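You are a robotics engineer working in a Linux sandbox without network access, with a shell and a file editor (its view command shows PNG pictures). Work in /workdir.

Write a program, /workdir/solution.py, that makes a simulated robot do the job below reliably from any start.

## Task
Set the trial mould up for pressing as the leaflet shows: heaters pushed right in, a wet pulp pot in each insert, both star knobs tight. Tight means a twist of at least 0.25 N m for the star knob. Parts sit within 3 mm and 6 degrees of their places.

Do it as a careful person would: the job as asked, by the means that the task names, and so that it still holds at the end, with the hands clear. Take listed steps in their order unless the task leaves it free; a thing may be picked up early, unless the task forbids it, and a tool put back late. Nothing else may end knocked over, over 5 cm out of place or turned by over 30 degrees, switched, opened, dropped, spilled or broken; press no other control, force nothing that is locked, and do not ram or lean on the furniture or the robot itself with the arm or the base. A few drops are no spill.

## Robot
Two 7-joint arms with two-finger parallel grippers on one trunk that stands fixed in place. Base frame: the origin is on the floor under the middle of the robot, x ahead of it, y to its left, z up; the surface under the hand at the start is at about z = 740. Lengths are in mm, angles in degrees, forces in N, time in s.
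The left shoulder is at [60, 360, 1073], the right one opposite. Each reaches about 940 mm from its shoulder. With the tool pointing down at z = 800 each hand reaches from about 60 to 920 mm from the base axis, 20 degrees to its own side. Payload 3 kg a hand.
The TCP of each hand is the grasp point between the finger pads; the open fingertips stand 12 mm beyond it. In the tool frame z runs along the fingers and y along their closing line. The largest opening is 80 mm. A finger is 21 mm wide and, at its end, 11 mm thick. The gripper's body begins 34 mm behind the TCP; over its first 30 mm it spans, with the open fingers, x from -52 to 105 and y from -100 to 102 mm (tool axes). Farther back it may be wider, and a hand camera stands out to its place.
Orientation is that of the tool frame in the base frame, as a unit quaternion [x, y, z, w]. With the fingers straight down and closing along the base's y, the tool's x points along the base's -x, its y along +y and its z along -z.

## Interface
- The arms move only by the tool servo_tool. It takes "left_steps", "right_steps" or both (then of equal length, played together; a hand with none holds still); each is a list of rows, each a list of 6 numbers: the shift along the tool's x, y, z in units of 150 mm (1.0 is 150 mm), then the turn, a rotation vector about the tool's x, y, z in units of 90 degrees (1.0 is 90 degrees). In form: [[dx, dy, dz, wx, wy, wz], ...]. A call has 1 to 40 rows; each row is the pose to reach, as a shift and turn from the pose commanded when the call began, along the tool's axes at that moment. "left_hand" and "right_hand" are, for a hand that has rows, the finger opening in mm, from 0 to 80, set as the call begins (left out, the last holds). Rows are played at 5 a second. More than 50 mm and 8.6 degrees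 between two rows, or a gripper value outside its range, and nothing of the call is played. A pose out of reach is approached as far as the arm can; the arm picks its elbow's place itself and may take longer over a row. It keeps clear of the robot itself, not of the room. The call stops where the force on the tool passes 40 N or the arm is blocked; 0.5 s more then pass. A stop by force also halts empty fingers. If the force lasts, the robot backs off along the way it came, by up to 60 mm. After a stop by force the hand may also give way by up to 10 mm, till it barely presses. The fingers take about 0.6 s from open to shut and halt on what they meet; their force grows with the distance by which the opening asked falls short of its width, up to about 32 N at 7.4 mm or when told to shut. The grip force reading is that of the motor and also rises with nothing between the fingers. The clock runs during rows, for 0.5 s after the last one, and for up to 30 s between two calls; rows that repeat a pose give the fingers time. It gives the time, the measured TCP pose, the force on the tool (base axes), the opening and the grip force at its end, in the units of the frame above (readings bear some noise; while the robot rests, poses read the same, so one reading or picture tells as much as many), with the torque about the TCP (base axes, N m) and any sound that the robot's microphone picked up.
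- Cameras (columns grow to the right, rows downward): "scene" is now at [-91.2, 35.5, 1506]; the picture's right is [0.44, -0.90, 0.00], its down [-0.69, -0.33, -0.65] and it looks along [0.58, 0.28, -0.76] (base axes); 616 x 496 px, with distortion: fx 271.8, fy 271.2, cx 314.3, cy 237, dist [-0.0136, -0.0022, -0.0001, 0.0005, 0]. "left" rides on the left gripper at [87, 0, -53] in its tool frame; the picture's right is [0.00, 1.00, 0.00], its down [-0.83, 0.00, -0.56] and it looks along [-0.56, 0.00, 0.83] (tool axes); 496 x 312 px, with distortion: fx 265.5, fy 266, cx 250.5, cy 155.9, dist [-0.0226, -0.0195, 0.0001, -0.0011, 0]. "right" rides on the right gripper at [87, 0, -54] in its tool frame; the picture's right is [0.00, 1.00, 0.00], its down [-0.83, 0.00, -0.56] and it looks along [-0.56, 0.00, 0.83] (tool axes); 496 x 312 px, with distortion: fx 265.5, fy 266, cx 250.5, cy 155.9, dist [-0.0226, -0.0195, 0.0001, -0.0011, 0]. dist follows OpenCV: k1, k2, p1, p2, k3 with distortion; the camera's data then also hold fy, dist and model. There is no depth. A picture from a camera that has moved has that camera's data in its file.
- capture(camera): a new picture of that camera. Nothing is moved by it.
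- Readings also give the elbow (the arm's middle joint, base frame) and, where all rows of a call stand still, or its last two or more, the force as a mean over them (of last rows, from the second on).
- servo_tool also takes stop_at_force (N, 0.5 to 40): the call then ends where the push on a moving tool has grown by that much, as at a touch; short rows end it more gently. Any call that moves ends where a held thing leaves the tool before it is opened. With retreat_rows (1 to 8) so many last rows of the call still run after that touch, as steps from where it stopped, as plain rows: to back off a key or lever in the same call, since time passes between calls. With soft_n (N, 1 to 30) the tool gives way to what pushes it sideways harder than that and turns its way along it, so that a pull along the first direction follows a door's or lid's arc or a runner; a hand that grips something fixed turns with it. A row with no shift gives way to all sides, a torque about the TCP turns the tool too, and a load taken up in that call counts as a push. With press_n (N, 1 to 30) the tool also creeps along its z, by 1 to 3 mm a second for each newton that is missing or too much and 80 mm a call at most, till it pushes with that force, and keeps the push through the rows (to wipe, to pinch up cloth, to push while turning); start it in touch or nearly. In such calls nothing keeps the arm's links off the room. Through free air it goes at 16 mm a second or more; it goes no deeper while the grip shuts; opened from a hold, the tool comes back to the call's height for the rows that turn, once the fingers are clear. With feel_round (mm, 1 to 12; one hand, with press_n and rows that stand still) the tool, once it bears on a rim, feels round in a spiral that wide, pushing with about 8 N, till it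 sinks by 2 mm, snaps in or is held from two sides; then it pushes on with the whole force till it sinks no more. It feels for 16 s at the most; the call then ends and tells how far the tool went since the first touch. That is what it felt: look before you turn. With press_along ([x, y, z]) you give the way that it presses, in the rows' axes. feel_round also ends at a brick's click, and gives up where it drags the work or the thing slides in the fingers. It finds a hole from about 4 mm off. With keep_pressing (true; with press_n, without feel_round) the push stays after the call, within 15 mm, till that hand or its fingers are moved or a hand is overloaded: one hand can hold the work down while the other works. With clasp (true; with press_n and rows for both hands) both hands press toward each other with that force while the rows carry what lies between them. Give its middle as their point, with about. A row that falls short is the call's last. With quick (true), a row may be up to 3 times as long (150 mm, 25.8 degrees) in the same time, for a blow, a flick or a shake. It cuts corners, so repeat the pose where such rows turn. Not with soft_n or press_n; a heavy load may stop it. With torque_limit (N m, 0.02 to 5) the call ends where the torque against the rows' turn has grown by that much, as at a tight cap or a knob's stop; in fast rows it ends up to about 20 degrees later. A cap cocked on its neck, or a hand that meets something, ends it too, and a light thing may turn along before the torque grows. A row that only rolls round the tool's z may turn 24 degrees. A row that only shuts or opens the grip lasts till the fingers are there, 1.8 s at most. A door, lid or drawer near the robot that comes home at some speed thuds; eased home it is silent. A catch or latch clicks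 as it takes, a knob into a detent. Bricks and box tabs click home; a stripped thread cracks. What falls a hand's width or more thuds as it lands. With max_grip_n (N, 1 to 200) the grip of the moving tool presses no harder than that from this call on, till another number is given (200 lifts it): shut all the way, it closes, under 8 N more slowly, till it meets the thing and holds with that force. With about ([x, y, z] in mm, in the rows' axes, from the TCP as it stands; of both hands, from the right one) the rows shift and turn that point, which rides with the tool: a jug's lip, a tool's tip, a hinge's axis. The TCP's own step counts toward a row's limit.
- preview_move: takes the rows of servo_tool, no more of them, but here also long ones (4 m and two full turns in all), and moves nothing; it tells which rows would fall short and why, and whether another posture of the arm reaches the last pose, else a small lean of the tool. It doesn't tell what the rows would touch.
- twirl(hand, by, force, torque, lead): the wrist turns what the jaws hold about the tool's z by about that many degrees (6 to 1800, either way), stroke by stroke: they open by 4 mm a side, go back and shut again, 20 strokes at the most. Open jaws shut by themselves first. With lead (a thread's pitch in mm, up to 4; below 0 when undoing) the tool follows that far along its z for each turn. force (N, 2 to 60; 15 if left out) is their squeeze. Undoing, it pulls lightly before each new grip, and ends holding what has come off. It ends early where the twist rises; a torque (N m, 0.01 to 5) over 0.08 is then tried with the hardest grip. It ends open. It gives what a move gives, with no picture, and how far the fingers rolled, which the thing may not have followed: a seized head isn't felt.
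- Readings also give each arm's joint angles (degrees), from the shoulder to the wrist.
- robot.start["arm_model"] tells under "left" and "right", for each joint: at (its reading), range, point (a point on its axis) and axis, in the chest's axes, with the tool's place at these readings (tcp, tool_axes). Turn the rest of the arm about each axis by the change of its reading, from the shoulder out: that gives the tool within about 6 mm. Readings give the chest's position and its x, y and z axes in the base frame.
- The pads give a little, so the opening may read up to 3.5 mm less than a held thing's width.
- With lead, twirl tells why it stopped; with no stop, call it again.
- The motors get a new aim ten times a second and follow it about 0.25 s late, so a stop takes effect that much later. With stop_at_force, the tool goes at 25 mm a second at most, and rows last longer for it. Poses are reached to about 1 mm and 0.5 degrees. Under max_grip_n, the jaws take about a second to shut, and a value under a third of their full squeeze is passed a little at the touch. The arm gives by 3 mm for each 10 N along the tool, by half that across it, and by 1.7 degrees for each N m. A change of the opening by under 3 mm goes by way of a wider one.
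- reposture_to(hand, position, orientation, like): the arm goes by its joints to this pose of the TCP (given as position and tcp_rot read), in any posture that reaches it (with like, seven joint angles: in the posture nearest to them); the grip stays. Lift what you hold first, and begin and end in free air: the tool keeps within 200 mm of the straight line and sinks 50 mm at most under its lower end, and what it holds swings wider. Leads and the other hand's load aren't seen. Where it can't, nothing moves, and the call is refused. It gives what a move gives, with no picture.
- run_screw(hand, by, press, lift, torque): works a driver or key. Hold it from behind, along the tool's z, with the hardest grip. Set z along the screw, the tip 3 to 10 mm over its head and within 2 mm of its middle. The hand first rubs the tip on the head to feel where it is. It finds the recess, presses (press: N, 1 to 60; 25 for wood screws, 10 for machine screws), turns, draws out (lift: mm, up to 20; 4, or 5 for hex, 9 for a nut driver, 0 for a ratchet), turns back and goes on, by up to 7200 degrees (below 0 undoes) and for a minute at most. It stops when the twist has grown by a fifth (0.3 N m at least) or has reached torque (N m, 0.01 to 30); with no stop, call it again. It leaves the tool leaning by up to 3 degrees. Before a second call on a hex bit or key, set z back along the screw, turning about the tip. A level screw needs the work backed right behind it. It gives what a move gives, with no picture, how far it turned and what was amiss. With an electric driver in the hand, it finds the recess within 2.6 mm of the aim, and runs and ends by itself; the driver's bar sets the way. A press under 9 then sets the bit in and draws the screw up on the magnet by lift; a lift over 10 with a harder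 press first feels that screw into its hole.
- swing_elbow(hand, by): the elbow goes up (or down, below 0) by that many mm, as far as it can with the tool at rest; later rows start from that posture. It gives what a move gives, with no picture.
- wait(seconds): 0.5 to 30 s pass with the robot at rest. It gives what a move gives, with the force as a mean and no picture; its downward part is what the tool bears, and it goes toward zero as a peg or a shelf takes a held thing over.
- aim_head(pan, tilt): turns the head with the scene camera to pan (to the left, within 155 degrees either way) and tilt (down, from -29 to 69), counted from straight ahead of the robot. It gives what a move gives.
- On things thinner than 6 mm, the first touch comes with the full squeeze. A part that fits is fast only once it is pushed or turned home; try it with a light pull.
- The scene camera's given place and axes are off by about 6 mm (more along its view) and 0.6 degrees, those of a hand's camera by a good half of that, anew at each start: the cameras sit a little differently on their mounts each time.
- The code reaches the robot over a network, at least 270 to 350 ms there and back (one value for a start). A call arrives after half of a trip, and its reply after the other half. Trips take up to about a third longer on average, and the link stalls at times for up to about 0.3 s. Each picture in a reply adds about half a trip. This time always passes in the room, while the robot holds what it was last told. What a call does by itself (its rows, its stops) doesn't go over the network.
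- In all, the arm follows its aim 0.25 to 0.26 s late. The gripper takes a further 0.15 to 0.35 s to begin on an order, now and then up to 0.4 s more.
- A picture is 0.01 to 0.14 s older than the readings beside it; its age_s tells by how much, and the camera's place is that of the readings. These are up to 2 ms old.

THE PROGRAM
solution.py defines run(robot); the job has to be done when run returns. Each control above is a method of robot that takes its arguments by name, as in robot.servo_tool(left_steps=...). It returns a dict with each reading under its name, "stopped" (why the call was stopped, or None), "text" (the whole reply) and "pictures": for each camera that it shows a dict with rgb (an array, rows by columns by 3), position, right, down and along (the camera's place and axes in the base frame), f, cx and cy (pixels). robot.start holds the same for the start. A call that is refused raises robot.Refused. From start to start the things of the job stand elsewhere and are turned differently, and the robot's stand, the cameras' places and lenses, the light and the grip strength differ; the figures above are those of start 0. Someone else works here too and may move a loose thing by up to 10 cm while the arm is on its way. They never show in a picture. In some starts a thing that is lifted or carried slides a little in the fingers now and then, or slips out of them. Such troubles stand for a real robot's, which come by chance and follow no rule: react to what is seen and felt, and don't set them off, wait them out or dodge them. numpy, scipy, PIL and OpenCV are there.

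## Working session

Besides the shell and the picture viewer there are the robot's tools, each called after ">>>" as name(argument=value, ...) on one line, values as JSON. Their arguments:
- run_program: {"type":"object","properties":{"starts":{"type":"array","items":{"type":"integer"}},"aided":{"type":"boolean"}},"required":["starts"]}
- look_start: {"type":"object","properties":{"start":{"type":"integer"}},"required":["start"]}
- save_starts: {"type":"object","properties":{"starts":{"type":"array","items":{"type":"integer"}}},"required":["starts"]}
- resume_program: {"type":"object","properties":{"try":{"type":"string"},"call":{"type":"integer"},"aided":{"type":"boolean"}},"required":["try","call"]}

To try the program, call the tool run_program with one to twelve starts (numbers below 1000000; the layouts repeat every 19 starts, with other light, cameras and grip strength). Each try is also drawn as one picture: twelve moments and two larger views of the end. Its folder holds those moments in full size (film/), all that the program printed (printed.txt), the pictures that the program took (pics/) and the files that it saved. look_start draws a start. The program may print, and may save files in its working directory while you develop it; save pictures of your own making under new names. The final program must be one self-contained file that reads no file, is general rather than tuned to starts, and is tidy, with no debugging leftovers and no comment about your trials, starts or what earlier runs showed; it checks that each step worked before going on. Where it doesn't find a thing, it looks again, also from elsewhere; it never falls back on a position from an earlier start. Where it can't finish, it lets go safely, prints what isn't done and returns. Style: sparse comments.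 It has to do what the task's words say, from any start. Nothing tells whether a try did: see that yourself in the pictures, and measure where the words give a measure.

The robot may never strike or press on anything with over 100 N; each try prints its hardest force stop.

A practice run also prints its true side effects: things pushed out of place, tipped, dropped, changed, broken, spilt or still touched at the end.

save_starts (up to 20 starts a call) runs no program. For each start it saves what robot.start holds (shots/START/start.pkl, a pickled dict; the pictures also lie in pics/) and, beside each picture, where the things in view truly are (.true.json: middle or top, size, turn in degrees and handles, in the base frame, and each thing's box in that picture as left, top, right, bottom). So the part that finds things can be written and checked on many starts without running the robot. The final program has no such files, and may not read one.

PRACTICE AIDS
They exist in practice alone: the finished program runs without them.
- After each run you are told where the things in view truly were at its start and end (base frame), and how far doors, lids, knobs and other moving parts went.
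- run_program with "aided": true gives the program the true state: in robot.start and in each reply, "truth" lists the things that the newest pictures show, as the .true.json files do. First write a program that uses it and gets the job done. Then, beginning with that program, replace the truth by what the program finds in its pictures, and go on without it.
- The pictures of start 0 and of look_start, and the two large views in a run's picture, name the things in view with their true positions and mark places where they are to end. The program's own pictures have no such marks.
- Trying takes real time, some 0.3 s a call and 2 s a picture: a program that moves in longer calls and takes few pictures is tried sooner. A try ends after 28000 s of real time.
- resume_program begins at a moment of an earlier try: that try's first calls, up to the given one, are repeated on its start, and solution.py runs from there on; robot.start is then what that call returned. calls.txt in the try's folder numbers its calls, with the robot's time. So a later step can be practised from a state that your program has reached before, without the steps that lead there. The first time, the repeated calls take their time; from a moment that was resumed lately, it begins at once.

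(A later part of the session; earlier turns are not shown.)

View /workdir/tmp/m.png

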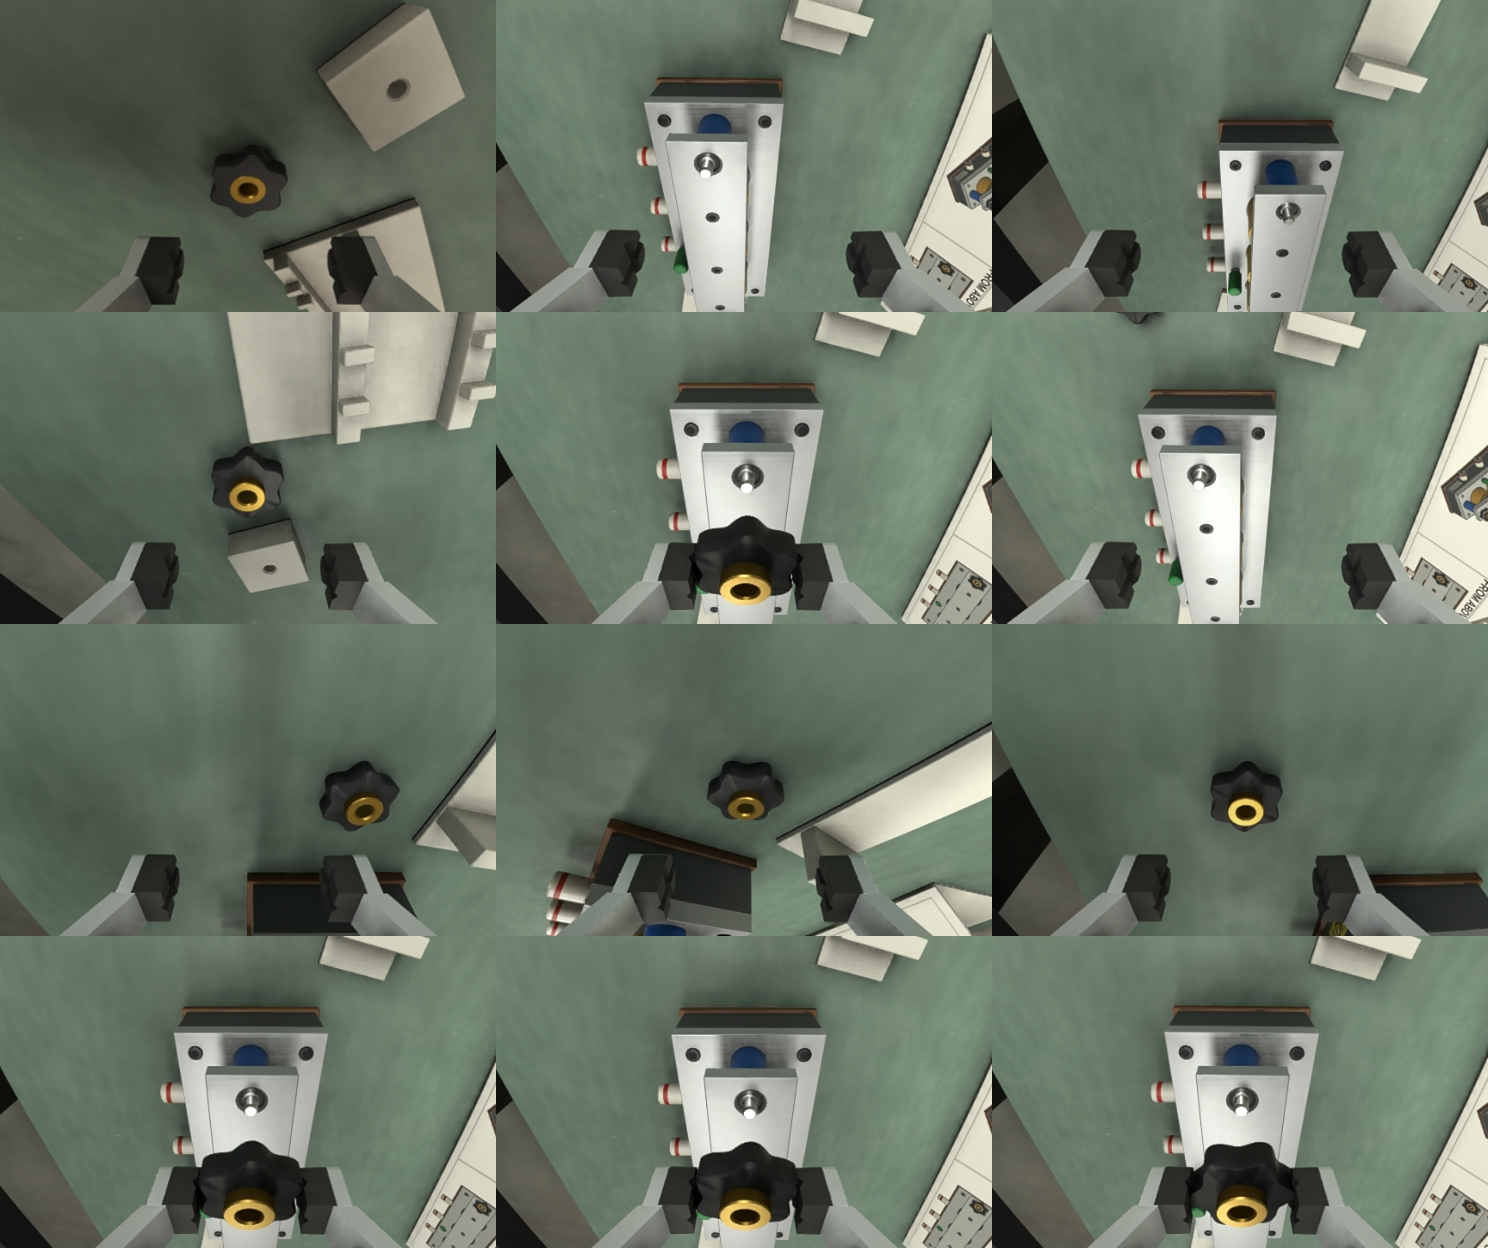

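```bash
cd /workdir && cat src/d_find.py
```

```text
# ---------------------------------------------------------------- parts

@dataclass(frozen=True)
class Kind:
    name: str
    count: int
    radius: float         # half of what the fingers hold
    height: float
    grip: float           # TCP above the part's place
    opening: float
    flanks: tuple = ()    # straight runs of a turned part: from (along, radius) to (along, radius)
    arcs: tuple = ()      # (along, radius) of the edges round it
    rims: tuple = ()      # radii of the round edges on its top
    colours: tuple = ()   # (radius, colour) on its top
    body: tuple = ()      # (along, colour) of the middle of its coloured side


HEATER = Kind("heater", 3, 9, 9, 3.5, 36, ((-13, 8.87, 12.7, 8.87), (13, 6, 82, 6)),
              ((-8.14, 9.22), (-4.35, 9.22), (12.7, 8.87), (82.1, 5.5)))
SENSOR = Kind("sensor", 1, 7.5, 38, 28, 36, ((0, 3, 11, 3), (15, 7.4, 38, 7.4)), ((0, 2.8), (15, 7), (38, 6.8)),
              (6.8,), ((3.5, "green"),), (26.5, "green"))
INSERT = Kind("insert", 3, 26, 40, 30, 72, ((0, 26, 40, 26),), ((0, 25.6), (40, 25.6)),
              (20, 25.6), ((23, "brass"), (16, "brass")), (20, "brass"))
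POT = Kind("pot", 3, 24, 32, 31, 66, ((0, 13.6, 29, 19.9), (29, 23.6, 32, 23.6)), ((0, 13.3), (32, 23.6)),
           (18.2, 23.6), ((21.2, "pulp"),), (20, "beige"))
SLEEVE = Kind("sleeve", 2, 12.5, 36, 30, 45, ((0, 12.2, 36, 12.2),), ((0, 12), (36, 12)),
              (8.1, 12), ((10, "blue"),), (18, "blue"))
PLATE = Kind("punch plate", 1, 24, 0, -6.5, 62)
KNOB = Kind("star knob", 2, 19, 17, 14, 56, ((0, 19, 17, 19),), (), (4.4, 8.6), ((6.5, "brass"), (13, "black")))
ROUND = SENSOR, INSERT, POT, SLEEVE, KNOB

CRADLED, FALLEN = (24.0, 0.0), (9.0, 2.0)  # a heater's height and pitch
PUNCHES, PUNCH_DEPTH, PUNCH_TIP = (-64, 0, 64), 39.0, 10.5


@dataclass(eq=False)
class Part:
    """`place` is a round part's foot, a heater's head, or the middle of the plate's top face."""
    kind: Kind
    place: np.ndarray
    yaw: float = 0.0
    pitch: float = 0.0
    roll: float = 0.0
    score: float = 1.0

    @property
    def axes(self):
        return Rotation.from_euler("ZYX", (self.yaw, self.pitch, self.roll), degrees=True).as_matrix()

    @property
    def axis(self):
        return self.axes[:, 2 if self.kind in ROUND else 0]

    @property
    def middle(self):
        return self.place + self.axis * (self.kind.height / 2 if self.kind in ROUND else 0)

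    @property
    def tipped(self):
        return self.axes[2, 2] < 0.85

    @property
    def upside_down(self):
        return self.axes[2, 2] < -0.7

    def end_for_end(self):
        return replace(self, place=self.place + self.kind.height * self.axis, yaw=self.yaw + 180, pitch=180 - self.pitch)

    def rings(self, margin=0.0, spacing=100.0):
        u, v = (self.axes[:, :2] if self.kind in ROUND else self.axes[:, 1:]).T
        stations = [station for a, ra, b, rb in self.kind.flanks
                    for station in np.linspace((a - margin, ra), (b + margin, rb), int((b - a) / spacing) + 2)]
        return np.vstack([circle(self.place + along * self.axis, r + margin, 8 + 4 * int(r / 6), u, v)[0]
                          for along, r in stations])

    def solid(self, margin=0.0):
        """Points whose hull holds the part."""
        if self.kind is not PLATE:
            return self.rings(margin)
        x, y = 126 + margin, 24 + margin
        tips = corners((-77, -PUNCH_TIP, -PUNCH_DEPTH), (77, PUNCH_TIP, -PUNCH_DEPTH))
        return self.place + np.vstack([corners((-x, -y, -10 - margin), (x, y, margin)), tips]) @ self.axes.T

    def top(self):
        """Points all over the part's upper side."""
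        if self.kind is HEATER or self.kind in ROUND and self.tipped:
            return self.rings(spacing=8)
        if self.kind is PLATE:
            face = Grid(np.zeros(3), (126, 24), 6).points.reshape(-1, 3)
            tips = [circle(vec(x, 0, -PUNCH_DEPTH), PUNCH_TIP, 8)[0] for x in PUNCHES]
            points = np.vstack([face, face - 10 * EZ, *tips])
        else:
            points = np.vstack([circle(self.kind.height * EZ, r, int(1.5 * r) + 4)[0]
                                for r in np.arange(self.kind.radius, 0, -7)])
        return self.place + points @ self.axes.T

    @property
    def floor(self):
        return BASE_TOP if self.solid()[:, 2].min() > BASE_TOP - 10 else TABLE

    def resting(self, floor=TABLE):
        return replace(self, place=self.place + (floor - self.solid()[:, 2].min()) * EZ)


def ranked(parts):
    return sorted(parts, key=lambda part: -part.score)


def best_of(parts):
    return max(parts, key=lambda part: part.score, default=None)


def distinct(parts, apart):
    kept = []
    for part in ranked(parts):
        if all(norm((part.middle - other.middle)[:2]) > apart for other in kept):
            kept.append(part)
    return kept


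def field_of_view(view, z, step, reach=330):
    """A raster over what a picture shows of a level, out to `reach` from under the camera."""
    coarse = Grid(at_height(view.eye, z), reach, 10).points
    shown = coarse[view.sees(coarse) & (np.linalg.norm((coarse - view.eye)[..., :2], axis=-1) < reach)]
    low, high = (shown.min(0), shown.max(0)) if len(shown) else (coarse[0, 0], coarse[0, 0])
    return Grid((low + high) / 2, (high - low)[:2] / 2 + 20, step)


def rim_edges(kind, foot):
    return join([circle(foot + kind.height * EZ, r, 16 + int(r)) for r in kind.rims])


def hollow(view, insert):
    """Whether a picture shows the cavity in an insert's top, and not its closed foot."""
    top = insert.place + INSERT.height * insert.axis
    rings = (circle(top, r, 24, *insert.axes[:, :2].T)[0] for r in (23, 17))
    rim, wall = (view.sample(view.tone, view.project(ring))[:, 0] for ring in rings)
    return np.median(abs(rim - wall)) > 0.13


def find_round(view, kind, foot=TABLE, around=None, span=20, least=0.68):
    """Upright parts of a kind with their foot at a given height."""
    top, step = foot + kind.height, 1.0 if kind.radius < 20 else 1.5
    grid = field_of_view(view, top, step) if around is None else Grid(at_height(around, top), span + 30, step)
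    level = Level(view, grid)
    colour = np.mean([level.colour_score(circle(0, r, 16)[0], c) for r, c in kind.colours], axis=0)
    if colour.max() < 0.6:
        return []
    edge, seen = level.edge_score(*rim_edges(kind, np.zeros(3)))
    score = edge * np.minimum(colour / 0.8, 1) * (colour > 0.6) * (seen > 0.6) * np.sqrt(seen)
    parts = [Part(kind, at_height(grid.points[cell], foot), score=float(score[cell]))
             for cell in grid.peaks(score, least, 8)]
    parts = [part for part in parts if kind is not INSERT or hollow(view, part)]
    return [p for p in distinct(parts, max(1.6 * kind.radius, 24)) if around is None or norm((p.place - around)[:2]) < span]


def refine_round(views, part):
    place, share, _ = fit_edges(views, lambda view, p: rim_edges(part.kind, at_height(p, part.place[2])),
                                part.place[:2], 3.0, (3, 1.5))
    return Part(part.kind, at_height(place, part.place[2]), score=share)


def facing_frame(view, point, axis):
    """Across an axis as the camera sees it, and from the axis toward the camera."""
    side = np.cross(axis, view.eye - point)
    side /= norm(side)
    return side, np.cross(side, axis)


def outline(view, part, length=np.inf):
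    """The edges of a turned part that lies on its side, up to a length along it."""
    kind, axis = part.kind, part.axis
    side, front = facing_frame(view, part.place, axis)
    distance, along = (view.eye - part.place) @ np.c_[front, axis]
    edges = []
    for (a, ra, b, rb), sign in product(kind.flanks, (-1, 1)):
        ahead = (ra + (rb - ra) * (along - a) / (b - a)) / distance
        if b < length:
            out = sign * np.sqrt(max(1 - ahead ** 2, 0)) * side + np.clip(ahead, -1, 1) * front
            points, tangents = segment(part.place + (a + 1) * axis + ra * out, part.place + (b - 1) * axis + rb * out,
                                       min(14, int((b - a) / 2.5) + 1))
            edges.append((points, tangents * (abs(ahead) < 0.9)))
    angles = np.radians(np.linspace(-60, 60, 9))[:, None]
    edges += [(part.place + station * axis + r * (np.cos(angles) * front + np.sin(angles) * side),
               np.cos(angles) * side - np.sin(angles) * front) for station, r in kind.arcs if station < length]
    points, tangents = join(edges)
    ends = (part.place + kind.height * axis, axis, kind.rims), (part.place, -axis, kind.arcs[0][1:])
    for end, out, radii in ends if kind.rims else ():
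        height, depth = (view.eye - end) @ out, (end - points) @ out
        if height > 0:
            crossing = points + (view.eye - points) * (depth / (depth + height))[:, None]
            tangents[(depth > 0.1) & (np.linalg.norm(crossing - end, axis=1) < radii[-1])] = 0
        ring, around = join([circle(end, r, 16, side, front) for r in radii])
        points, tangents = join([(points, tangents), (ring, around * (height > 0.3 * distance))])
    return points, tangents


def refine_lying(view, part, spread, length=np.inf, reaches=(3, 2, 1.5)):
    """Fits place, yaw and pitch, within the given uncertainties."""
    p, share, _ = fit_edges([view], lambda _, q: outline(view, Part(part.kind, q[:3], *q[3:]), length),
                            (*part.place, part.yaw, part.pitch), vec(*spread), reaches)
    return Part(part.kind, p[:3], *p[3:], score=share)


def blobs(view, mask, z, least, most):
    """The middle pixels of patches whose area, if they are at the height z, is within bounds."""
    _, _, stats, centres = cv2.connectedComponentsWithStats(mask * view.clear)
    for area, pixel in zip(stats[1:, cv2.CC_STAT_AREA], centres[1:]):
        distance = norm(view.on_level(pixel, z) - view.eye)
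        if distance < 480 and least < area * (distance / view.focal[0]) ** 2 < most:
            yield pixel


def rate_heater(view, heater, length=np.inf):
    score, seen = view.support(*outline(view, heater, length))
    front = facing_frame(view, heater.place, heater.axis)[1]
    tone = view.sample(view.tone, view.project(heater.place + 9 * front + vec(-6.3, 0, 4, 8)[:, None] * heater.axis))
    white = coloured(tone[1:], "pale") & (tone[1:, 0] > tone[0, 0] + 0.15)
    return float(score * seen * white.mean())


def find_heaters(view, floor=TABLE):
    """Heaters, by their red bands. Only from close by do their height and pitch show."""
    def guess(yaw, height, pitch):
        z = floor + height
        front = facing_frame(view, view.on_level(band, z + 6), heading(yaw))[1]
        heater = Part(HEATER, view.on_level(band, z + 7 * front[2]) - 7 * front + 6.3 * heading(yaw), yaw, pitch)
        return replace(heater, score=rate_heater(view, heater))

    found, redness = [], view.tone[..., 1]
    bands = coloured(view.tone, "red") & (redness > 0.6 * ndimage.maximum_filter(redness, 13))
    bands = cv2.morphologyEx(bands.astype(np.uint8), cv2.MORPH_CLOSE, np.ones((7, 7)))
    rests = (CRADLED, FALLEN) if floor == TABLE else (FALLEN,)
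    for band in blobs(view, bands, floor + 30, 9, 170):
        rough = best_of(guess(yaw, *rests[0]) for yaw in range(-180, 180, 6))
        if rough.score < 0.2:
            continue
        close = norm(rough.place - view.eye) < 185
        guesses = [best_of(guess(rough.yaw + yaw, *attitude) for yaw in range(-9, 10, 3))
                   for attitude in (product((9, 17, 25, 33), (-10, 0, 10)) if close else rests)]
        if close:
            best = best_of(refine_lying(view, heater, (5, 5, 6, 4, 6)) for heater in ranked(guesses)[:3])
            for height, pitch in rests:
                if abs(best.place[2] - floor - height) < 4.5 and abs(best.pitch - pitch) < 4:
                    place = view.on_level(view.project(best.place), floor + height)
                    best = refine_lying(view, Part(HEATER, place, best.yaw, pitch), (3, 3, 0.1, 3, 0.1))
        else:
            fits = [refine_lying(view, heater, (3, 3, 0.1, 3, 0.1)) for heater in guesses]
            best = max(fits, key=lambda fit: rate_heater(view, fit) + 0.05 * (fit is fits[0]))
        found.append(replace(best, score=rate_heater(view, best)))
    return distinct([heater for heater in found if heater.score > 0.35], 15)


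def rate_lying(view, part):
    return replace(part, score=float(np.prod(view.support(*outline(view, part)))))


def follow_outline(view, part, twist=3):
    """A round part as a picture shows it from the side, near where it is thought to be."""
    nearby = (rate_lying(view, replace(part, place=place)) for place in Grid(part.place, 6, 2).points.reshape(-1, 3))
    part = refine_lying(view, best_of(nearby), (4, 4, 0.1, twist, 0.1), reaches=(4, 2.5, 1.5))
    slant = (view.eye - part.middle) @ part.axis / norm(view.eye - part.middle)
    if part.kind is INSERT and abs(slant) > 0.38:
        facing = part if slant > 0 else part.end_for_end()
        part = facing if hollow(view, facing) else facing.end_for_end()
    return rate_lying(view, part)


def find_lying(view, kind, floor=TABLE):
    """Round parts that have fallen over."""
    def guess(yaw, pitch=71.0 if kind is POT else 90.0):
        part = Part(kind, np.zeros(3), yaw, pitch).resting(floor)
        body = part.place + along * part.axis
        return rate_lying(view, replace(part, place=part.place + view.on_level(pixel, body[2]) - body))

    along, colour = kind.body
    found, area = [], 4 * kind.radius * (kind.height - along)
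    mask = cv2.morphologyEx(coloured(view.tone, colour).astype(np.uint8), cv2.MORPH_CLOSE, np.ones((3, 3)))
    for pixel in blobs(view, mask, floor + kind.radius, 0.5 * area, 2.4 * area):
        guesses = ranked(best_of(map(guess, range(yaw, yaw + 45, 5))) for yaw in range(0, 360, 45))[:4]
        fits = [follow_outline(view, part, 8) for part in guesses + [guess(0, 180)] * (kind is INSERT)]
        DBG.log("lying", kind.name, [(round(f.yaw), round(f.score, 2)) for f in fits])  #DBG
        found.append(best_of(fits))
    return [part for part in found if part.score > 0.5]


def plate_face():
    border = [segment((-122, y, 0), (122, y, 0), 24) for y in (-23.8, 23.8)]
    border += [segment((x, -21, 0), (x, 21, 0), 8) for x in (-125.7, 125.7)]
    marks = [circle(vec(x, 0, 0), r, 12) for x, r in ((-110, 8.3), (-64, 4.5), (0, 4.5), (64, 4.5), (110, 8.3))]
    return join(border), join(marks)


def plate_edges(view, p):
    axes = Part(PLATE, p[:3], *p[3:]).axes
    eye = (view.eye - p[:3]) @ axes
    facing = eye / norm(eye)
    border, (marks, tangents) = plate_face()
    edges = [(border[0], border[1] * ((eye[2] > 0) | ((border[0] * eye)[:, 1:2] > 23.7 ** 2))),
             (marks, tangents * (facing[2] > 0.3))]
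    for side in (-1, 1):
        lower, tangents = segment((-122, 23.8 * side, -10), (122, 23.8 * side, -10), 16)
        edges.append((lower, tangents * (facing[1] * side > 0.35)))
        for x in PUNCHES:
            out = side * heading(bearing(eye - x * EX) + 90)
            flank, tangents = segment(vec(x, 0, -20) + 15.3 * out, vec(x, 0, -34) + 12 * out, 6)
            rise = (-10 - flank[:, 2:]) / np.maximum(eye[2] - flank[:, 2:], 1e-3)
            past_slab = abs(flank[:, 1:2] + rise * (eye[1] - flank[:, 1:2])) > 25
            edges.append((flank, tangents * past_slab * (abs(eye[1]) > 1.8 * abs(eye[2]))))
    points, tangents = join(edges)
    return p[:3] + points @ axes.T, tangents @ axes.T


def match_pattern(level, pattern, inside, colour, yaws):
    """The best place and yaw on a level for a pattern of edges around a coloured area."""
    best = 0.0, None, None
    area = (coloured(level.tone, colour) * level.seen).sum() * level.grid.step ** 2
    for yaw in yaws if area > 1500 else ():
        back = turn(yaw * EZ).T
        edge, seen = level.edge_score(pattern[0] @ back, pattern[1] @ back)
        score = edge * np.sqrt(seen) * (seen > 0.55) * level.colour_score(inside @ back, colour)
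        cell = np.unravel_index(score.argmax(), score.shape)
        if score[cell] > best[0]:
            best = float(score[cell]), level.grid.points[cell], float(yaw)
    return best


def refine_plate(views, part):
    spread = vec(4, 4, 1, 3, 0.5, 2) if part.tipped else vec(4, 4, 4, 3, 2, 2)
    p, share, count = fit_edges(views, plate_edges, (*part.place, part.yaw, part.pitch, part.roll), spread, (4, 2.5, 1.5))
    return Part(PLATE, p[:3], *p[3:], score=share * min(1, count / 60))


def find_plate(views, keep_out):
    """The punch plate, lying on its punches or tipped onto a long edge; None if it isn't seen."""
    face = np.array([(x, y, 0) for x in range(-100, 101, 40) for y in (-15, 15)], float)
    rim = join([segment((-122, y, 0), (122, y, 0), 24) for y in (-4.6, 4.6)]
               + [segment((x, -3, 0), (x, 3, 0), 3) for x in (-126, 126)])
    for tipped in (False, True):
        pattern, inside = (rim, face[::2] * EX) if tipped else (join(plate_face()), face)
        guesses = []
        for view in views:
            level = Level(view, field_of_view(view, 786.0 if tipped else 782.0, 2.5))
            for solid in keep_out:
                level.blank(view, solid)
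            score, place, yaw = match_pattern(level, pattern, inside, "steel", np.arange(-90, 90, 2.5))
            if score > 0.25 and tipped:
                guesses += [Part(PLATE, place - 14 * heading(a + 90) - 20 * EZ, a, 0, 65, score) for a in (yaw, yaw + 180)]
            elif score > 0.25:
                guesses.append(Part(PLATE, place, yaw, score=score))
        plates = [refine_plate(views, guess) for guess in ranked(guesses)[:6]]
        DBG.log("plates", [(p.place.round(), round(p.score, 2), np.round([p.yaw, p.pitch, p.roll])) for p in plates])  #DBG
        best = best_of(plates)
        if best and best.score > 0.6:
            return best
    return None


def misplacement(view, part):
    """How far from its place a picture shows a part; infinite if it isn't seen near there."""
    if part.kind is HEATER:
        drawn = [replace(part, place=part.place - out * part.axis) for out in np.arange(-2.0, 72.0)]
        best = max(drawn, key=lambda heater: rate_heater(view, heater, 13))
        best = refine_lying(view, best, (2, 2, 0.1, 0.1, 0.1), 13)
        places = [best.place] if rate_heater(view, best, 13) > 0.4 else []
    elif part.kind is PLATE:
        plate = refine_plate([view], part)
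        places = [plate.place] if plate.score > 0.6 and norm(rotvec(plate.axes @ part.axes.T)) < 4 else []
    else:
        places = [refine_round([view], found).place
                  for found in find_round(view, part.kind, part.place[2], part.place, least=0.38)]
    DBG.log("misplaced", part.kind.name, [place - part.place for place in places])  #DBG
    return min((norm(place - part.place) for place in places), default=np.inf)


# ---------------------------------------------------------------- the mould's base

POCKETS, POSTS = (-64.0, 0.0, 64.0), (-110.0, 110.0)
# In the leaflet's order.
SEATS = {HEATER: [(-63.0, y, 764.0) for y in POCKETS], SENSOR: [(-39.0, -32.0, 781.0)],
         INSERT: [(0.0, y, 780.0) for y in POCKETS], POT: [(0.0, y, 794.0) for y in POCKETS],
         SLEEVE: [(0.0, y, BASE_TOP) for y in POSTS], PLATE: [(0.0, 0.0, 838.0)], KNOB: [(0.0, y, 838.0) for y in POSTS]}


def base_face(pockets):
    edges = [segment((x, -125, -0.7), (x, 125, -0.7), 24) for x in (-49.8, 49.8)]
    edges += [segment((-46, y, -0.7), (46, y, -0.7), 12) for y in (-129.6, 129.6)]
    edges += [circle(vec(x, y, 0), 4.7, 16) for x in (-37, 37) for y in (-116, 116)]
    return join(edges + [circle(vec(0, y, 0), 27.1, 24) for y in pockets])


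class Base:
    """The mould's base: x runs along the heater bores, y along the row of pockets."""

    def __init__(self, centre, yaw):
        self.centre, self.yaw = at_height(centre, 0), yaw
        self.fitted, self.seats = [], dict(SEATS)

    def next_seat(self, kind):
        return next(seat for seat in self.seats[kind] if (kind, seat) not in self.fitted)

    def put_off_lanes_near(self, points):
        self.seats[HEATER] = sorted(SEATS[HEATER], key=lambda seat: -sum(norm(self.point(*seat) - p) for p in points))

    def point(self, x, y, z):
        return self.centre + turn(self.yaw * EZ) @ vec(x, y, z)

    def local(self, point):
        return (point - self.centre) @ turn(self.yaw * EZ)

    def underlies(self, point):
        x, y, _ = self.local(point)
        return abs(x) < 54 and abs(y) < 132

    def parts(self):
        return [Part(kind, self.point(*seat), yaw=self.yaw + 90 * (kind is PLATE)) for kind, seat in self.fitted]

    def solids(self, margin=0.0):
        """What stands on the base."""
        posts = [drum(self.point(0, y, BASE_TOP), 8 + margin, 55 + margin) for y in POSTS]
        return posts + [part.solid(margin) for part in self.parts() if part.kind is not HEATER]

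    def block(self, margin=0.0):
        box = corners((-54 - margin, -132 - margin, TABLE), (54 + margin, 132 + margin, BASE_TOP + margin))
        return np.array([self.point(*corner) for corner in box])

    def top(self):
        face = Grid(vec(0, 0, BASE_TOP), (52, 130), 6.5).points.reshape(-1, 3) @ turn(self.yaw * EZ).T + self.centre
        posts = [circle(self.point(0, y, z), r, 8)[0] for y in POSTS for z, r in ((815, 8), (834, 8), (847, 4))]
        return np.vstack([face, *posts, *(part.top() for part in self.parts())])

    def refit(self, views, reaches=(4, 2, 1.5)):
        """Corrects the pose from pictures; False where they don't show the base here."""
        face = base_face([y for y in POCKETS if not any(kind is INSERT and seat[1] == y for kind, seat in self.fitted)])
        masks = [view.clear.copy() for view in views]
        for view, mask in zip(views, masks):
            for solid in self.solids(2.5):
                view.paint(mask, solid)

        def model(view, p):
            back = turn(p[2] * EZ).T
            return face[0] @ back + vec(p[0], p[1], BASE_TOP + p[3]), face[1] @ back

        p, share, count = fit_edges(views, model, (*self.centre[:2], self.yaw, 0), vec(5, 5, 2, 0.5), reaches, masks)
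        DBG.log("base fit", p, round(share, 2), count)  #DBG
        if share < (0.6 if len(views) == 1 else 0.5) or count < 35:
            return False
        shift, twist = vec(p[0], p[1], 0) - self.centre, p[2] - self.yaw
        weight = min(count / 280 + (norm(shift) / 6) ** 2 + (twist / 2.5) ** 2, 1.0)
        self.centre, self.yaw = self.centre + weight * shift, self.yaw + weight * twist
        return True


def find_base(views, pockets=POCKETS):
    """Candidates for the base's pose, the best first."""
    inside = np.array([(x, y, 0) for x in (-44, 44) for y in range(-100, 101, 25)], float)
    found = [match_pattern(Level(view, field_of_view(view, BASE_TOP, 2.5)), base_face(pockets), inside, "steel",
                           range(-45, 46, 3)) for view in views]
    return [(place, yaw) for score, place, yaw in sorted(found, key=lambda f: -f[0]) if score > 0.25]
```

```bash
cd /workdir && cat src/e_bench.py src/f_arm.py
```

```text
# ---------------------------------------------------------------- the bench

CLUTTER_HEIGHT = 30.0


def hand_boxes(opening, load=None, shut=False):
    """The hand and its load, as boxes (low corner, high corner) in the tool's frame."""
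    boxes = [((-33, -102, -300), (33, 102, -34)), ((-52, -80, -300), (62, 80, -38)),
             ((62, -62, -300), (85, 62, -38)), ((85, -42, -300), (108, 42, -38)), ((-62, -75, -300), (62, 75, -100))]
    for side, (outer, front) in product((-1, 1), ((14.5, 12), (21, -4), (27, -13))):
        low, high = sorted((side * opening / 2 * (not shut), side * (opening / 2 + outer)))
        boxes.append(((-10.5, low, -40), (10.5, high, front)))
    if load is not None:
        boxes.append((load.min(0), load.max(0)))
    return np.array(boxes, float)


def box_corners(boxes):
    return np.stack([boxes[:, ends, range(3)] for ends in product((0, 1), repeat=3)], 1)


def lowest(pose, boxes):
    return pose[2] + (box_corners(boxes) @ tool_axes(*pose[3:])[2]).min()


def clearance(cloud, pose, boxes):
    near = cloud[np.linalg.norm(cloud[:, :2] - pose[:2], axis=1) < 300]
    local = ((near - pose[:3]) @ tool_axes(*pose[3:]))[:, None]
    gaps = np.maximum(np.maximum(boxes[:, 0] - local, local - boxes[:, 1]), 0)
    return float(np.sqrt((gaps ** 2).sum(-1).min(initial=1e4)))


def passing_height(cloud, pose, boxes):
    """The lowest TCP height at which the hand passes well over everything."""
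    near = cloud[np.linalg.norm(cloud[:, :2] - pose[:2], axis=1) < 300]
    local = ((near - at_height(pose, 0)) @ turn(pose[3] * EZ))[:, None]
    solids = box_corners(boxes) @ tool_axes(0, *pose[4:]).T
    low, high = solids.min(1), solids.max(1)
    under = ((local[..., :2] > low[:, :2] - 16) & (local[..., :2] < high[:, :2] + 16)).all(-1)
    return max(TABLE + 70, ((local[..., 2] - low[:, 2] + 12) * under).max(initial=0))


class Bench:
    """What is known of the table: the base, loose parts, the leaflet, clutter and free room."""

    def __init__(self):
        self.grid = Grid(vec(640, 200, TABLE), (440, 760), 4)
        self.base, self.parts, self.leaflet = None, [], None
        self.free = np.zeros(self.grid.points.shape[:2], bool)
        self.clutter = self.wall = np.empty((0, 3))

    def loose(self, kind):
        return [part for part in self.parts if part.kind is kind]

    def left_to_fit(self, kind):
        return kind.count - sum(fitted is kind for fitted, _ in self.base.fitted)

    def beside_base(self, view):
        mask = view.clear.copy()
        for solid in [self.base.block(), *self.base.solids(1)]:
            view.paint(mask, solid)
        return mask

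    def detect(self, view, kind, floor=TABLE, lying=False):
        """Loose parts of a kind in one picture, on the table or on top of the base."""
        if not self.left_to_fit(kind):
            return []
        found = find_heaters(view, floor) if kind is HEATER else (find_lying if lying else find_round)(view, kind, floor)
        if floor == TABLE:
            mask = self.beside_base(view)
            found = [part for part in found if not self.in_bore(part) and self.before_leaflet(part.place)]
        else:
            mask = view.clear.copy()
            for part in self.base.parts() + [part for part in self.parts if part.floor == TABLE]:
                if part.kind is kind:
                    view.paint(mask, part.solid())
            found = [part for part in found if self.base.underlies(part.middle + 30 * part.axis * (kind is HEATER))]
        return [part for part in found if view.sees((part.middle + kind.height / 2 * EZ)[None], mask)[0]]

    def in_bore(self, part):
        return part.kind is HEATER and self.base.underlies(part.place + 70 * part.axis)

    def before_leaflet(self, point):
        if self.leaflet is None:
            return True
        depth, side, _ = (point - self.leaflet[0]) @ turn(self.leaflet[1] * EZ)
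        return depth < 0 or abs(side) > 210

    def locate_base(self, views):
        if self.base and self.base.refit(views, (5, 3, 1.5)):
            return True
        for place, yaw in find_base(views, () if self.base and self.left_to_fit(INSERT) < INSERT.count else POCKETS):
            base = Base(place, yaw)
            if self.base:
                base.fitted, base.seats = self.base.fitted, self.base.seats
            if base.refit(views, (5, 3, 1.5)):
                self.base = base
                return True
        return False

    def gather(self, views, kind, floor=TABLE, near=None):
        """A kind's parts in the pictures; fallen ones are sought where too few stand, or none at a given place."""
        apart = max(1.6 * kind.radius, 24)
        found = distinct([part for view in views for part in self.detect(view, kind, floor)], apart)
        enough = (len(found) >= self.left_to_fit(kind) if near is None
                  else any(norm(part.middle - near) < apart for part in found))
        if kind.body and not enough:
            fallen = distinct([part for view in views for part in self.detect(view, kind, floor, lying=True)], apart)
            found += [part for part in fallen if all(norm(part.middle - other.middle) > apart for other in found)]
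        return found[:self.left_to_fit(kind)]

    def rebuild(self, views):
        """Takes everything in afresh from pictures of the whole table."""
        points = self.grid.points
        seen = np.array([view.sees(points) for view in views])
        tones = np.array([view.sample(view.tone, view.project(points)) for view in views])
        self.free = (seen & coloured(tones, "table")).any(0)
        self.find_leaflet((seen & coloured(tones, "pale")).any(0) & ~self.free)
        self.parts = [part for kind in (HEATER, *ROUND) for part in self.gather(views, kind)]
        if self.left_to_fit(PLATE):
            plate = find_plate(views, [self.base.block(3)])
            self.parts += [plate] * bool(plate)
        busy = np.zeros_like(self.free)
        for view in views:
            mask = view.clear.copy()
            for solid in [self.base.block(5), *self.base.solids(5), *(p.solid(5) for p in self.parts + self.base.parts())]:
                view.paint(mask, solid)
            busy |= view.sees(points, mask)
        labels, _ = ndimage.label(ndimage.binary_opening(self.free, iterations=2))
        largest = labels == np.bincount(labels[labels > 0]).argmax()
        table = np.zeros(largest.shape, np.uint8)
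        cv2.fillConvexPoly(table, cv2.convexHull(cv2.findNonZero(largest.astype(np.uint8))), 1)
        self.free &= table > 0
        busy = ndimage.binary_opening(busy & ~self.free & ndimage.binary_erosion(table, iterations=3))
        self.clutter = points[busy] + CLUTTER_HEIGHT * EZ

    def find_leaflet(self, white):
        """The leaflet stands like a tent: a long white foot with free table before and beside it."""
        sheet = Grid(vec(35, 0, 0), (25, 200), 25).points.reshape(-1, 3)
        front = segment((-8, -210, 0), (-8, 210, 0), 16)[0]
        sides = np.array([(x, y, 0) for x in (10, 30) for y in (-220, 220)], float)
        best = 1.3
        for yaw in range(-44, 45, 2):
            back = turn(yaw * EZ).T
            score = sum(weight * self.grid.total(field.astype(np.float32), offsets @ back) / len(offsets)
                        for weight, field, offsets in ((1, white, sheet), (1, self.free, front), (0.3, self.free, sides)))
            cell = np.unravel_index(score.argmax(), score.shape)
            if score[cell] > best:
                best, self.leaflet = score[cell], (self.grid.points[cell], yaw)
        DBG.log("leaflet", self.leaflet, best)  #DBG
        if self.leaflet:
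            face = [(z / 2.75 - 3, y, z) for z in range(0, 271, 10) for y in range(-216, 217, 12)]
            rear = [(193 - x, y, z) for x, y, z in face[::2]]
            self.wall = self.leaflet[0] + np.array(face + rear) @ turn(self.leaflet[1] * EZ).T

    def update(self, view, sought):
        """Takes in the loose parts of one picture; returns those of the sought part's kind."""
        mask, shown = self.beside_base(view), {}
        for kind in (HEATER, *ROUND):
            shown[kind] = (self.gather([view], kind, sought.floor, sought.middle) if kind is sought.kind
                           else self.detect(view, kind))
        if sought.kind.body and (sought.tipped or not shown[sought.kind]):
            still = follow_outline(view, sought)
            rivals = [part for part in shown[sought.kind] if norm(part.middle - still.middle) < 30]
            if still.score > max([0.5] + [part.score for part in rivals if part.tipped]):
                shown[sought.kind] = [still] + [part for part in shown[sought.kind] if part not in rivals]
        if sought.kind is PLATE:
            plate = refine_plate([view], sought)
            plate = plate if plate.score > 0.6 else find_plate([view], [self.base.block(3)])
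            shown[PLATE] = [plate] * bool(plate)
        for kind, found in shown.items():
            others = [p for p in self.loose(kind) if all(norm((p.middle - f.middle)[:2]) > 22 for f in found)]
            others.sort(key=lambda part: view.sees(part.top(), mask).mean())
            self.parts = [p for p in self.parts if p.kind is not kind] + (found + others)[:self.left_to_fit(kind)]
        return [part for part in shown[sought.kind] if part in self.parts]

    def cloud(self, without=None, clutter=True):
        """Points on top of everything that the hand could meet."""
        return np.vstack([self.base.top(), self.wall, self.clutter[:len(self.clutter) * clutter],
                          *(part.top() for part in self.parts if part is not without)])

    def route(self, start, end, boxes, step, bend):
        """Poses from above `start` to above `end`, low but over everything."""
        cloud, options = self.cloud(), []
        for gap in (None, 40, 110, 170) if self.leaflet else (None,):
            stops = [start, end]
            if gap:
                back = heading(self.leaflet[1])
                stops[1:1] = [shifted(pose, -back * max(0, (pose[:3] - self.leaflet[0]) @ back + gap)) for pose in stops]
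            stops = np.array(stops)
            steps = np.diff(stops, axis=0)
            marks = np.r_[0, np.cumsum(np.maximum(np.linalg.norm(steps[:, :2], axis=1),
                                                  step / 7 * np.linalg.norm(steps[:, 3:], axis=1)) + 1e-3)]
            way = np.linspace(0, marks[-1], int(marks[-1] / step) + 2)
            poses = np.array([bend(pose) for pose in np.column_stack([np.interp(way, marks, column) for column in stops.T])])
            need = np.array([passing_height(cloud, pose, boxes) for pose in poses])
            need[[0, -1]] = np.maximum(need[[0, -1]], stops[[0, -1], 2])
            z = (need - 0.9 * np.abs(way[:, None] - way)).max(1)
            poses[:, 2] = np.minimum(np.maximum.accumulate(z), np.maximum.accumulate(z[::-1])[::-1])
            options.append((poses[:, 2].max() + 0.1 * marks[-1], len(options), poses))
            if poses[:, 2].max() < max(start[2], end[2], 905) + 1:
                break
        return min(options)[2]

    def mark(self, part, margin, free):
        """Notes whether the table under and around a part is free."""
        cells = np.rint((part.solid(margin) - self.grid.points[0, 0])[:, 1::-1] / self.grid.step).astype(np.int32)
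        self.free = cv2.fillConvexPoly(self.free.astype(np.uint8), cv2.convexHull(cells), int(free)) > 0

    def take(self, part):
        self.parts.remove(min(self.loose(part.kind), key=lambda other: norm(other.middle - part.middle)))
        if part.kind in ROUND or part.tipped:
            self.mark(part, 8, free=True)

    def is_free(self, points):
        cells = np.rint((points - self.grid.points[0, 0])[:, :2] / self.grid.step).astype(int)
        return self.free[tuple(np.clip(cells, 0, np.array(self.free.shape) - 1).T)].all()

    def free_spots(self, radius, near):
        """Places on open table away from the base and its heater lanes, the nearest first."""
        points = self.grid.points[::4, ::4]
        room = ndimage.distance_transform_edt(self.free)[::4, ::4] * self.grid.step
        x, y, _ = np.moveaxis(np.abs(self.base.local(points) + 55 * EX), -1, 0)
        spots = points[(room > radius + 26) & ((x > 150 + radius) | (y > 170 + radius))]
        for part in self.parts:
            gaps = np.linalg.norm(spots[:, None, :2] - part.top()[:, :2], axis=2).min(1, initial=np.inf)
            spots = spots[gaps > radius + 36]
        return spots[np.argsort(np.linalg.norm(spots - near, axis=1))]


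# ---------------------------------------------------------------- arms

FOLDED, STRETCHED = 216.0, 700.0  # from shoulder to wrist


class Setback(Exception):
    """A step went wrong in a way that a fresh look and another try may mend."""


@dataclass(eq=False)
class Grasp:
    """A way to hold a part: the tool's pose, and the lean and roll at which the part then is as in its seat."""
    part: Part
    pose: np.ndarray
    level: float
    bank: float = 0.0
    slack = 3.0

    @property
    def by_edge(self):
        return abs(self.bank) > 45

    @property
    def width(self):
        return 11.0 if self.by_edge else 2 * self.part.kind.radius

    @property
    def opening(self):
        return 28.0 if self.by_edge else self.part.kind.opening

    @property
    def offset(self):
        """The part's place in the tool's frame; the fingers centre it."""
        x, y, z = (self.part.place - self.pose[:3]) @ tool_axes(*self.pose[3:])
        return vec(x, 5 * np.sign(self.bank), 29.5) if self.by_edge else vec(x, y * (self.bank != 0), z)

    @property
    def solid(self):
        return (self.carried(self.pose).solid() - self.pose[:3]) @ tool_axes(*self.pose[3:])

    @property
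    def approach(self):
        return shifted(self.pose, -(70 if self.part.kind is PLATE else 48) * tool_axes(*self.pose[3:])[:, 2])

    @property
    def brink(self):
        """From here on the hand feels its way."""
        return 0.8 * self.approach + 0.2 * self.pose

    @property
    def upright_lean(self):
        """The lean at which the part can be left upright on the table (or on its side, if upside down), or None."""
        wanted = self.level - np.copysign(90, self.level) * self.part.upside_down
        lean = float(np.clip(wanted, -56, 28))
        return lean if abs(lean - wanted) < (3 if self.part.kind is SENSOR else 13) else None

    def likeness(self, pose):
        """1 for a tool pose that differs only in its yaw, 2 for the same one."""
        change = self.pose - pose
        return (norm(change[:3]) < 12 and norm(change[4:]) < 6) * (1 + (abs(wrap(change[3], 180)) < 25))

    def placing(self, place, *angles):
        """The tool's pose that puts the part's place there."""
        return np.r_[place - tool_axes(*angles) @ self.offset, angles]

    def carried(self, pose):
        """The part with the tool at a pose."""
        twist = self.part.yaw - self.pose[3] if self.part.kind not in ROUND else 0.0
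        tilt = vec(self.level - pose[4], pose[5] - self.bank) * np.cos(np.radians(twist))
        return Part(self.part.kind, pose[:3] + tool_axes(*pose[3:]) @ self.offset, pose[3] + twist, *tilt)

    def roll_over(self, pose):
        """From a pose with the tilted plate's punches on the table: the pose in which the hand is past it
        after drawing it upright, and the plate on its punches."""
        tilted = self.carried(pose)
        plate = replace(tilted, roll=0.0)
        plate.place = tilted.place + (tilted.axes - plate.axes) @ vec(0, -PUNCH_TIP, -PUNCH_DEPTH)
        return shifted(pose, 56 * plate.axes[:, 1] - 3 * EZ), plate


class SkewGrasp(Grasp):
    """A hold on a fallen part at any angle to its axis, good only for taking it into the open."""
    upright_lean = None

    @property
    def width(self):
        return min(2 * self.part.kind.radius, self.part.kind.height)

    @property
    def opening(self):
        kind = self.part.kind
        return 2 * np.hypot(kind.radius, kind.body[0]) + 14

    @property
    def slack(self):
        return self.opening - self.width

    @property
    def offset(self):
        return (self.part.place - self.pose[:3]) @ tool_axes(*self.pose[3:])

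    def carried(self, pose):
        return replace(self.part, place=pose[:3] + tool_axes(*pose[3:]) @ self.offset,
                       yaw=self.part.yaw + pose[3] - self.pose[3])


class Arm:
    """One arm, with the pose last commanded; its yaw isn't wrapped."""

    def __init__(self, robot, name):
        self.robot, self.name = robot, name
        self.side = 1 if name == "left" else -1
        self.shoulder = vec(60, 360 * self.side, 1073)
        self.reply = robot.start
        self.mount, self.tint = NOMINAL_MOUNT, np.zeros(3)
        self.load = None
        self.adopt_reading()

    def reading(self, key):
        return self.reply[f"{self.name}_{key}"]

    @property
    def measured(self):
        return vec(*self.reading("position")), Rotation.from_quat(self.reading("tcp_rot")).as_matrix()

    @property
    def position(self):
        return self.pose[:3]

    @property
    def axes(self):
        return tool_axes(*self.pose[3:])

    @property
    def width(self):
        return self.reading("gripper_width")

    @property
    def swung(self):
        """Whether the elbow has gone far out of its upright plane."""
        return abs(self.reading("joint angles")[2]) > 45

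    def adopt_reading(self):
        position, axes = self.measured
        self.pose = np.r_[position, tool_angles(axes)]
        wrist = bearing(position - self.shoulder) + self.side * self.reading("joint angles")[6]
        self.pose[3] = wrist + wrap(self.pose[3] - wrist)
        self.anchored = False

    def wrist(self, pose):
        """Where the wrist is for a pose, counted from the shoulder."""
        fingers = tool_axes(*pose[3:])[:, 2]
        flange = pose[:3] - 210 * fingers - self.shoulder
        outward = flange - (flange @ fingers) * fingers
        return flange - 88 * outward / norm(outward)

    def kept_out(self, pose):
        """The pose, moved outward where the arm would have to swing its elbow toward the trunk."""
        wrist = self.wrist(pose)
        return shifted(pose, max(0, FOLDED + 6 - norm(wrist[:2])) * heading(bearing(wrist)))

    def middle_yaw(self, point):
        """The yaw in the middle of the wrist's roll."""
        return bearing(point[:3] - self.shoulder) - 45 * self.side

    def unwound(self, pose):
        middle = self.middle_yaw(pose)
        return np.r_[pose[:3], middle + wrap(pose[3] - middle), pose[4:]]

    def strain(self, pose):
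        """A cost that grows toward the limits of the arm's reach and its wrist's roll, and near the trunk."""
        wrist, roll = self.wrist(pose), abs(pose[3] - self.middle_yaw(pose)) + norm(pose[4:]) / 2
        if not 155 < norm(wrist) < STRETCHED or roll > 154:
            return np.inf
        flange_x, room = pose[0] - 210 * tool_axes(*pose[3:])[0, 2], norm(wrist[:2]) - FOLDED
        excess = np.maximum(0, (norm(wrist) + 40 - STRETCHED, (75 - room) / 3, roll - 120, 240 - flange_x))
        return excess.sum() / 4 + 200 * (room < 0)

    def rows(self, poses):
        back = self.axes.T
        return [[*(back @ (pose[:3] - self.position) / 150), *(rotvec(back @ tool_axes(*pose[3:])) / 90)] for pose in poses]

    def took(self, reply, pose):
        """Notes a move's reply; returns why the move didn't end at its pose, or None."""
        self.reply, self.pose = reply, np.array(pose)
        DBG.move(self)  #DBG
        position, axes = self.measured
        short = norm(position - self.position) > 9 or norm(rotvec(axes @ self.axes.T)) > 5
        self.anchored &= norm(position - self.position) < 4.5
        if reply["stopped"] or short or "out of reach" in reply["text"]:
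            self.adopt_reading()
        self.check_load()
        return reply["stopped"] or ("it fell short" if short else None)

    def play(self, poses, opening=None, **options):
        """Plays poses as rows and returns why they were stopped, or None."""
        if opening is not None and abs(opening - self.width) > 2:
            options[f"{self.name}_hand"] = float(opening)
        while len(poses):
            # A row's turn counts from the call's first pose, so a call stays under half a turn.
            count = next((i for i, pose in enumerate(poses) if i == 40 or norm((pose - self.pose)[3:]) > 165), len(poses))
            batch, poses = poses[:count], poses[count:]
            reply = self.robot.servo_tool(**{f"{self.name}_steps": self.rows(batch)}, **options)
            stopped = self.took(reply, batch[-1])
            options.pop(f"{self.name}_hand", None)
            if "press_n" in options or "soft_n" in options:
                self.adopt_reading()
            if stopped:
                return stopped
        return None

    def check_load(self):
        if self.load and (self.width < self.load.width - 9 or "left the tool" in self.reply["text"]):
            kind, self.load = self.load.part.kind, None
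            raise Setback(f"the {kind.name} slipped from the fingers")

    def move(self, poses, opening=None):
        stopped = self.play(poses, opening)
        if stopped:
            raise Setback(f"the {self.name} arm stopped: {stopped}")

    def line(self, goal, step=45.0, eased=True, start=None):
        """Poses along a straight line to a pose or a point."""
        start = self.pose if start is None else start
        way = np.r_[goal, start[len(goal):]] - start
        count = max(1, int(np.ceil(max(norm(way[:3]) / step, norm(way[3:]) / 7.2) * (1.5 if eased else 1))))
        share = np.arange(1, count + 1)[:, None] / count
        return list(start + way * (share * share * (3 - 2 * share) if eased else share))

    def glide(self, goal, step=20.0):
        self.move(self.line(goal, step))

    def rise(self, z):
        if z > self.pose[2]:
            self.glide(at_height(self.pose, z), 30)

    def touch(self, goal, force, slow=0.0):
        """Goes toward a point, the last `slow` mm of the way slowly; True if the hand met something."""
        start, way = self.pose, goal[:3] - self.position
        brake = shifted(start, way * max(0, 1 - slow / norm(way)))
        rows = self.line(brake, 4.5, False) * (slow < norm(way)) + self.line(goal[:3], 1.6, False, brake) * (slow > 0)
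        stopped = self.play(rows, stop_at_force=force)
        if stopped and "as was asked" in stopped:
            self.pose = shifted(start, way * ((self.position - start[:3]) @ way) / (way @ way))
        return bool(stopped)

    def set_fingers(self, opening, **options):
        self.play([self.pose] * 3, opening, **options)

    def grip(self, grasp):
        """Shuts the fingers on a part; False, with them open again, if it isn't between them."""
        self.play([self.pose] * 4, 0, max_grip_n=8 if grasp.part.kind is POT else 200)
        if -7 < self.width - grasp.width < grasp.slack:
            self.load = replace(grasp, pose=np.r_[self.best_position(), self.pose[3:]])
            return True
        self.set_fingers(grasp.opening)
        return False

    def release(self):
        grasp, self.load = self.load, None
        self.set_fingers(min(grasp.opening, max(66, self.width + 12)))

    def twirl(self, by, force, torque=0.4):
        """Screws down what is in the fingers; returns the twist (N m) that ended it, or zero."""
        reply = self.robot.twirl(hand=self.name, by=by, force=force, torque=torque, lead=1.25)
        self.took(reply, self.pose)
        self.adopt_reading()
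        stopped = reply["stopped"] or ""
        told = re.search(r"at about ([\d.]+) N m", stopped)
        return float(told[1]) if told else torque * ("rose to the torque" in stopped)

    def anchor(self):
        """Makes the commanded pose exactly known again; high up, also brings a drifted elbow back."""
        joints, outward = vec(*self.reading("joint angles")), bearing(self.position - self.shoulder)
        if self.pose[2] > 885 and abs(joints[2]) > 20:
            upright = vec(-self.side * outward, joints[1] * np.cos(np.radians(joints[2])), 0, joints[3], 0, joints[5],
                          self.side * (self.pose[3] - outward))
            joints += (upright - joints) * min(1, 40 / abs(joints[2]))
        elif self.anchored:
            return
        try:
            reply = self.robot.reposture_to(hand=self.name, position=self.position.tolist(), like=joints.tolist(),
                                            orientation=Rotation.from_matrix(self.axes).as_quat().tolist())
        except self.robot.Refused:
            return
        self.anchored = True
        self.took(reply, self.pose)

    def best_position(self):
        """Both the reading and the aim tell where the tool is."""
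        error = self.measured[0] - self.position
        return self.position + error * (0.7 if self.anchored and norm(error) < 4 else 1.0)

    def look(self):
        picture = self.robot.capture(camera=self.name)
        DBG.picture(self, picture)  #DBG
        axes = turn((0.7 if self.anchored else 1.0) * rotvec(self.measured[1] @ self.axes.T)) @ self.axes
        view = View(picture["pictures"][self.name], self.best_position(), axes, self.width, self.mount)
        view.set_tint(self.tint)
        return view
```

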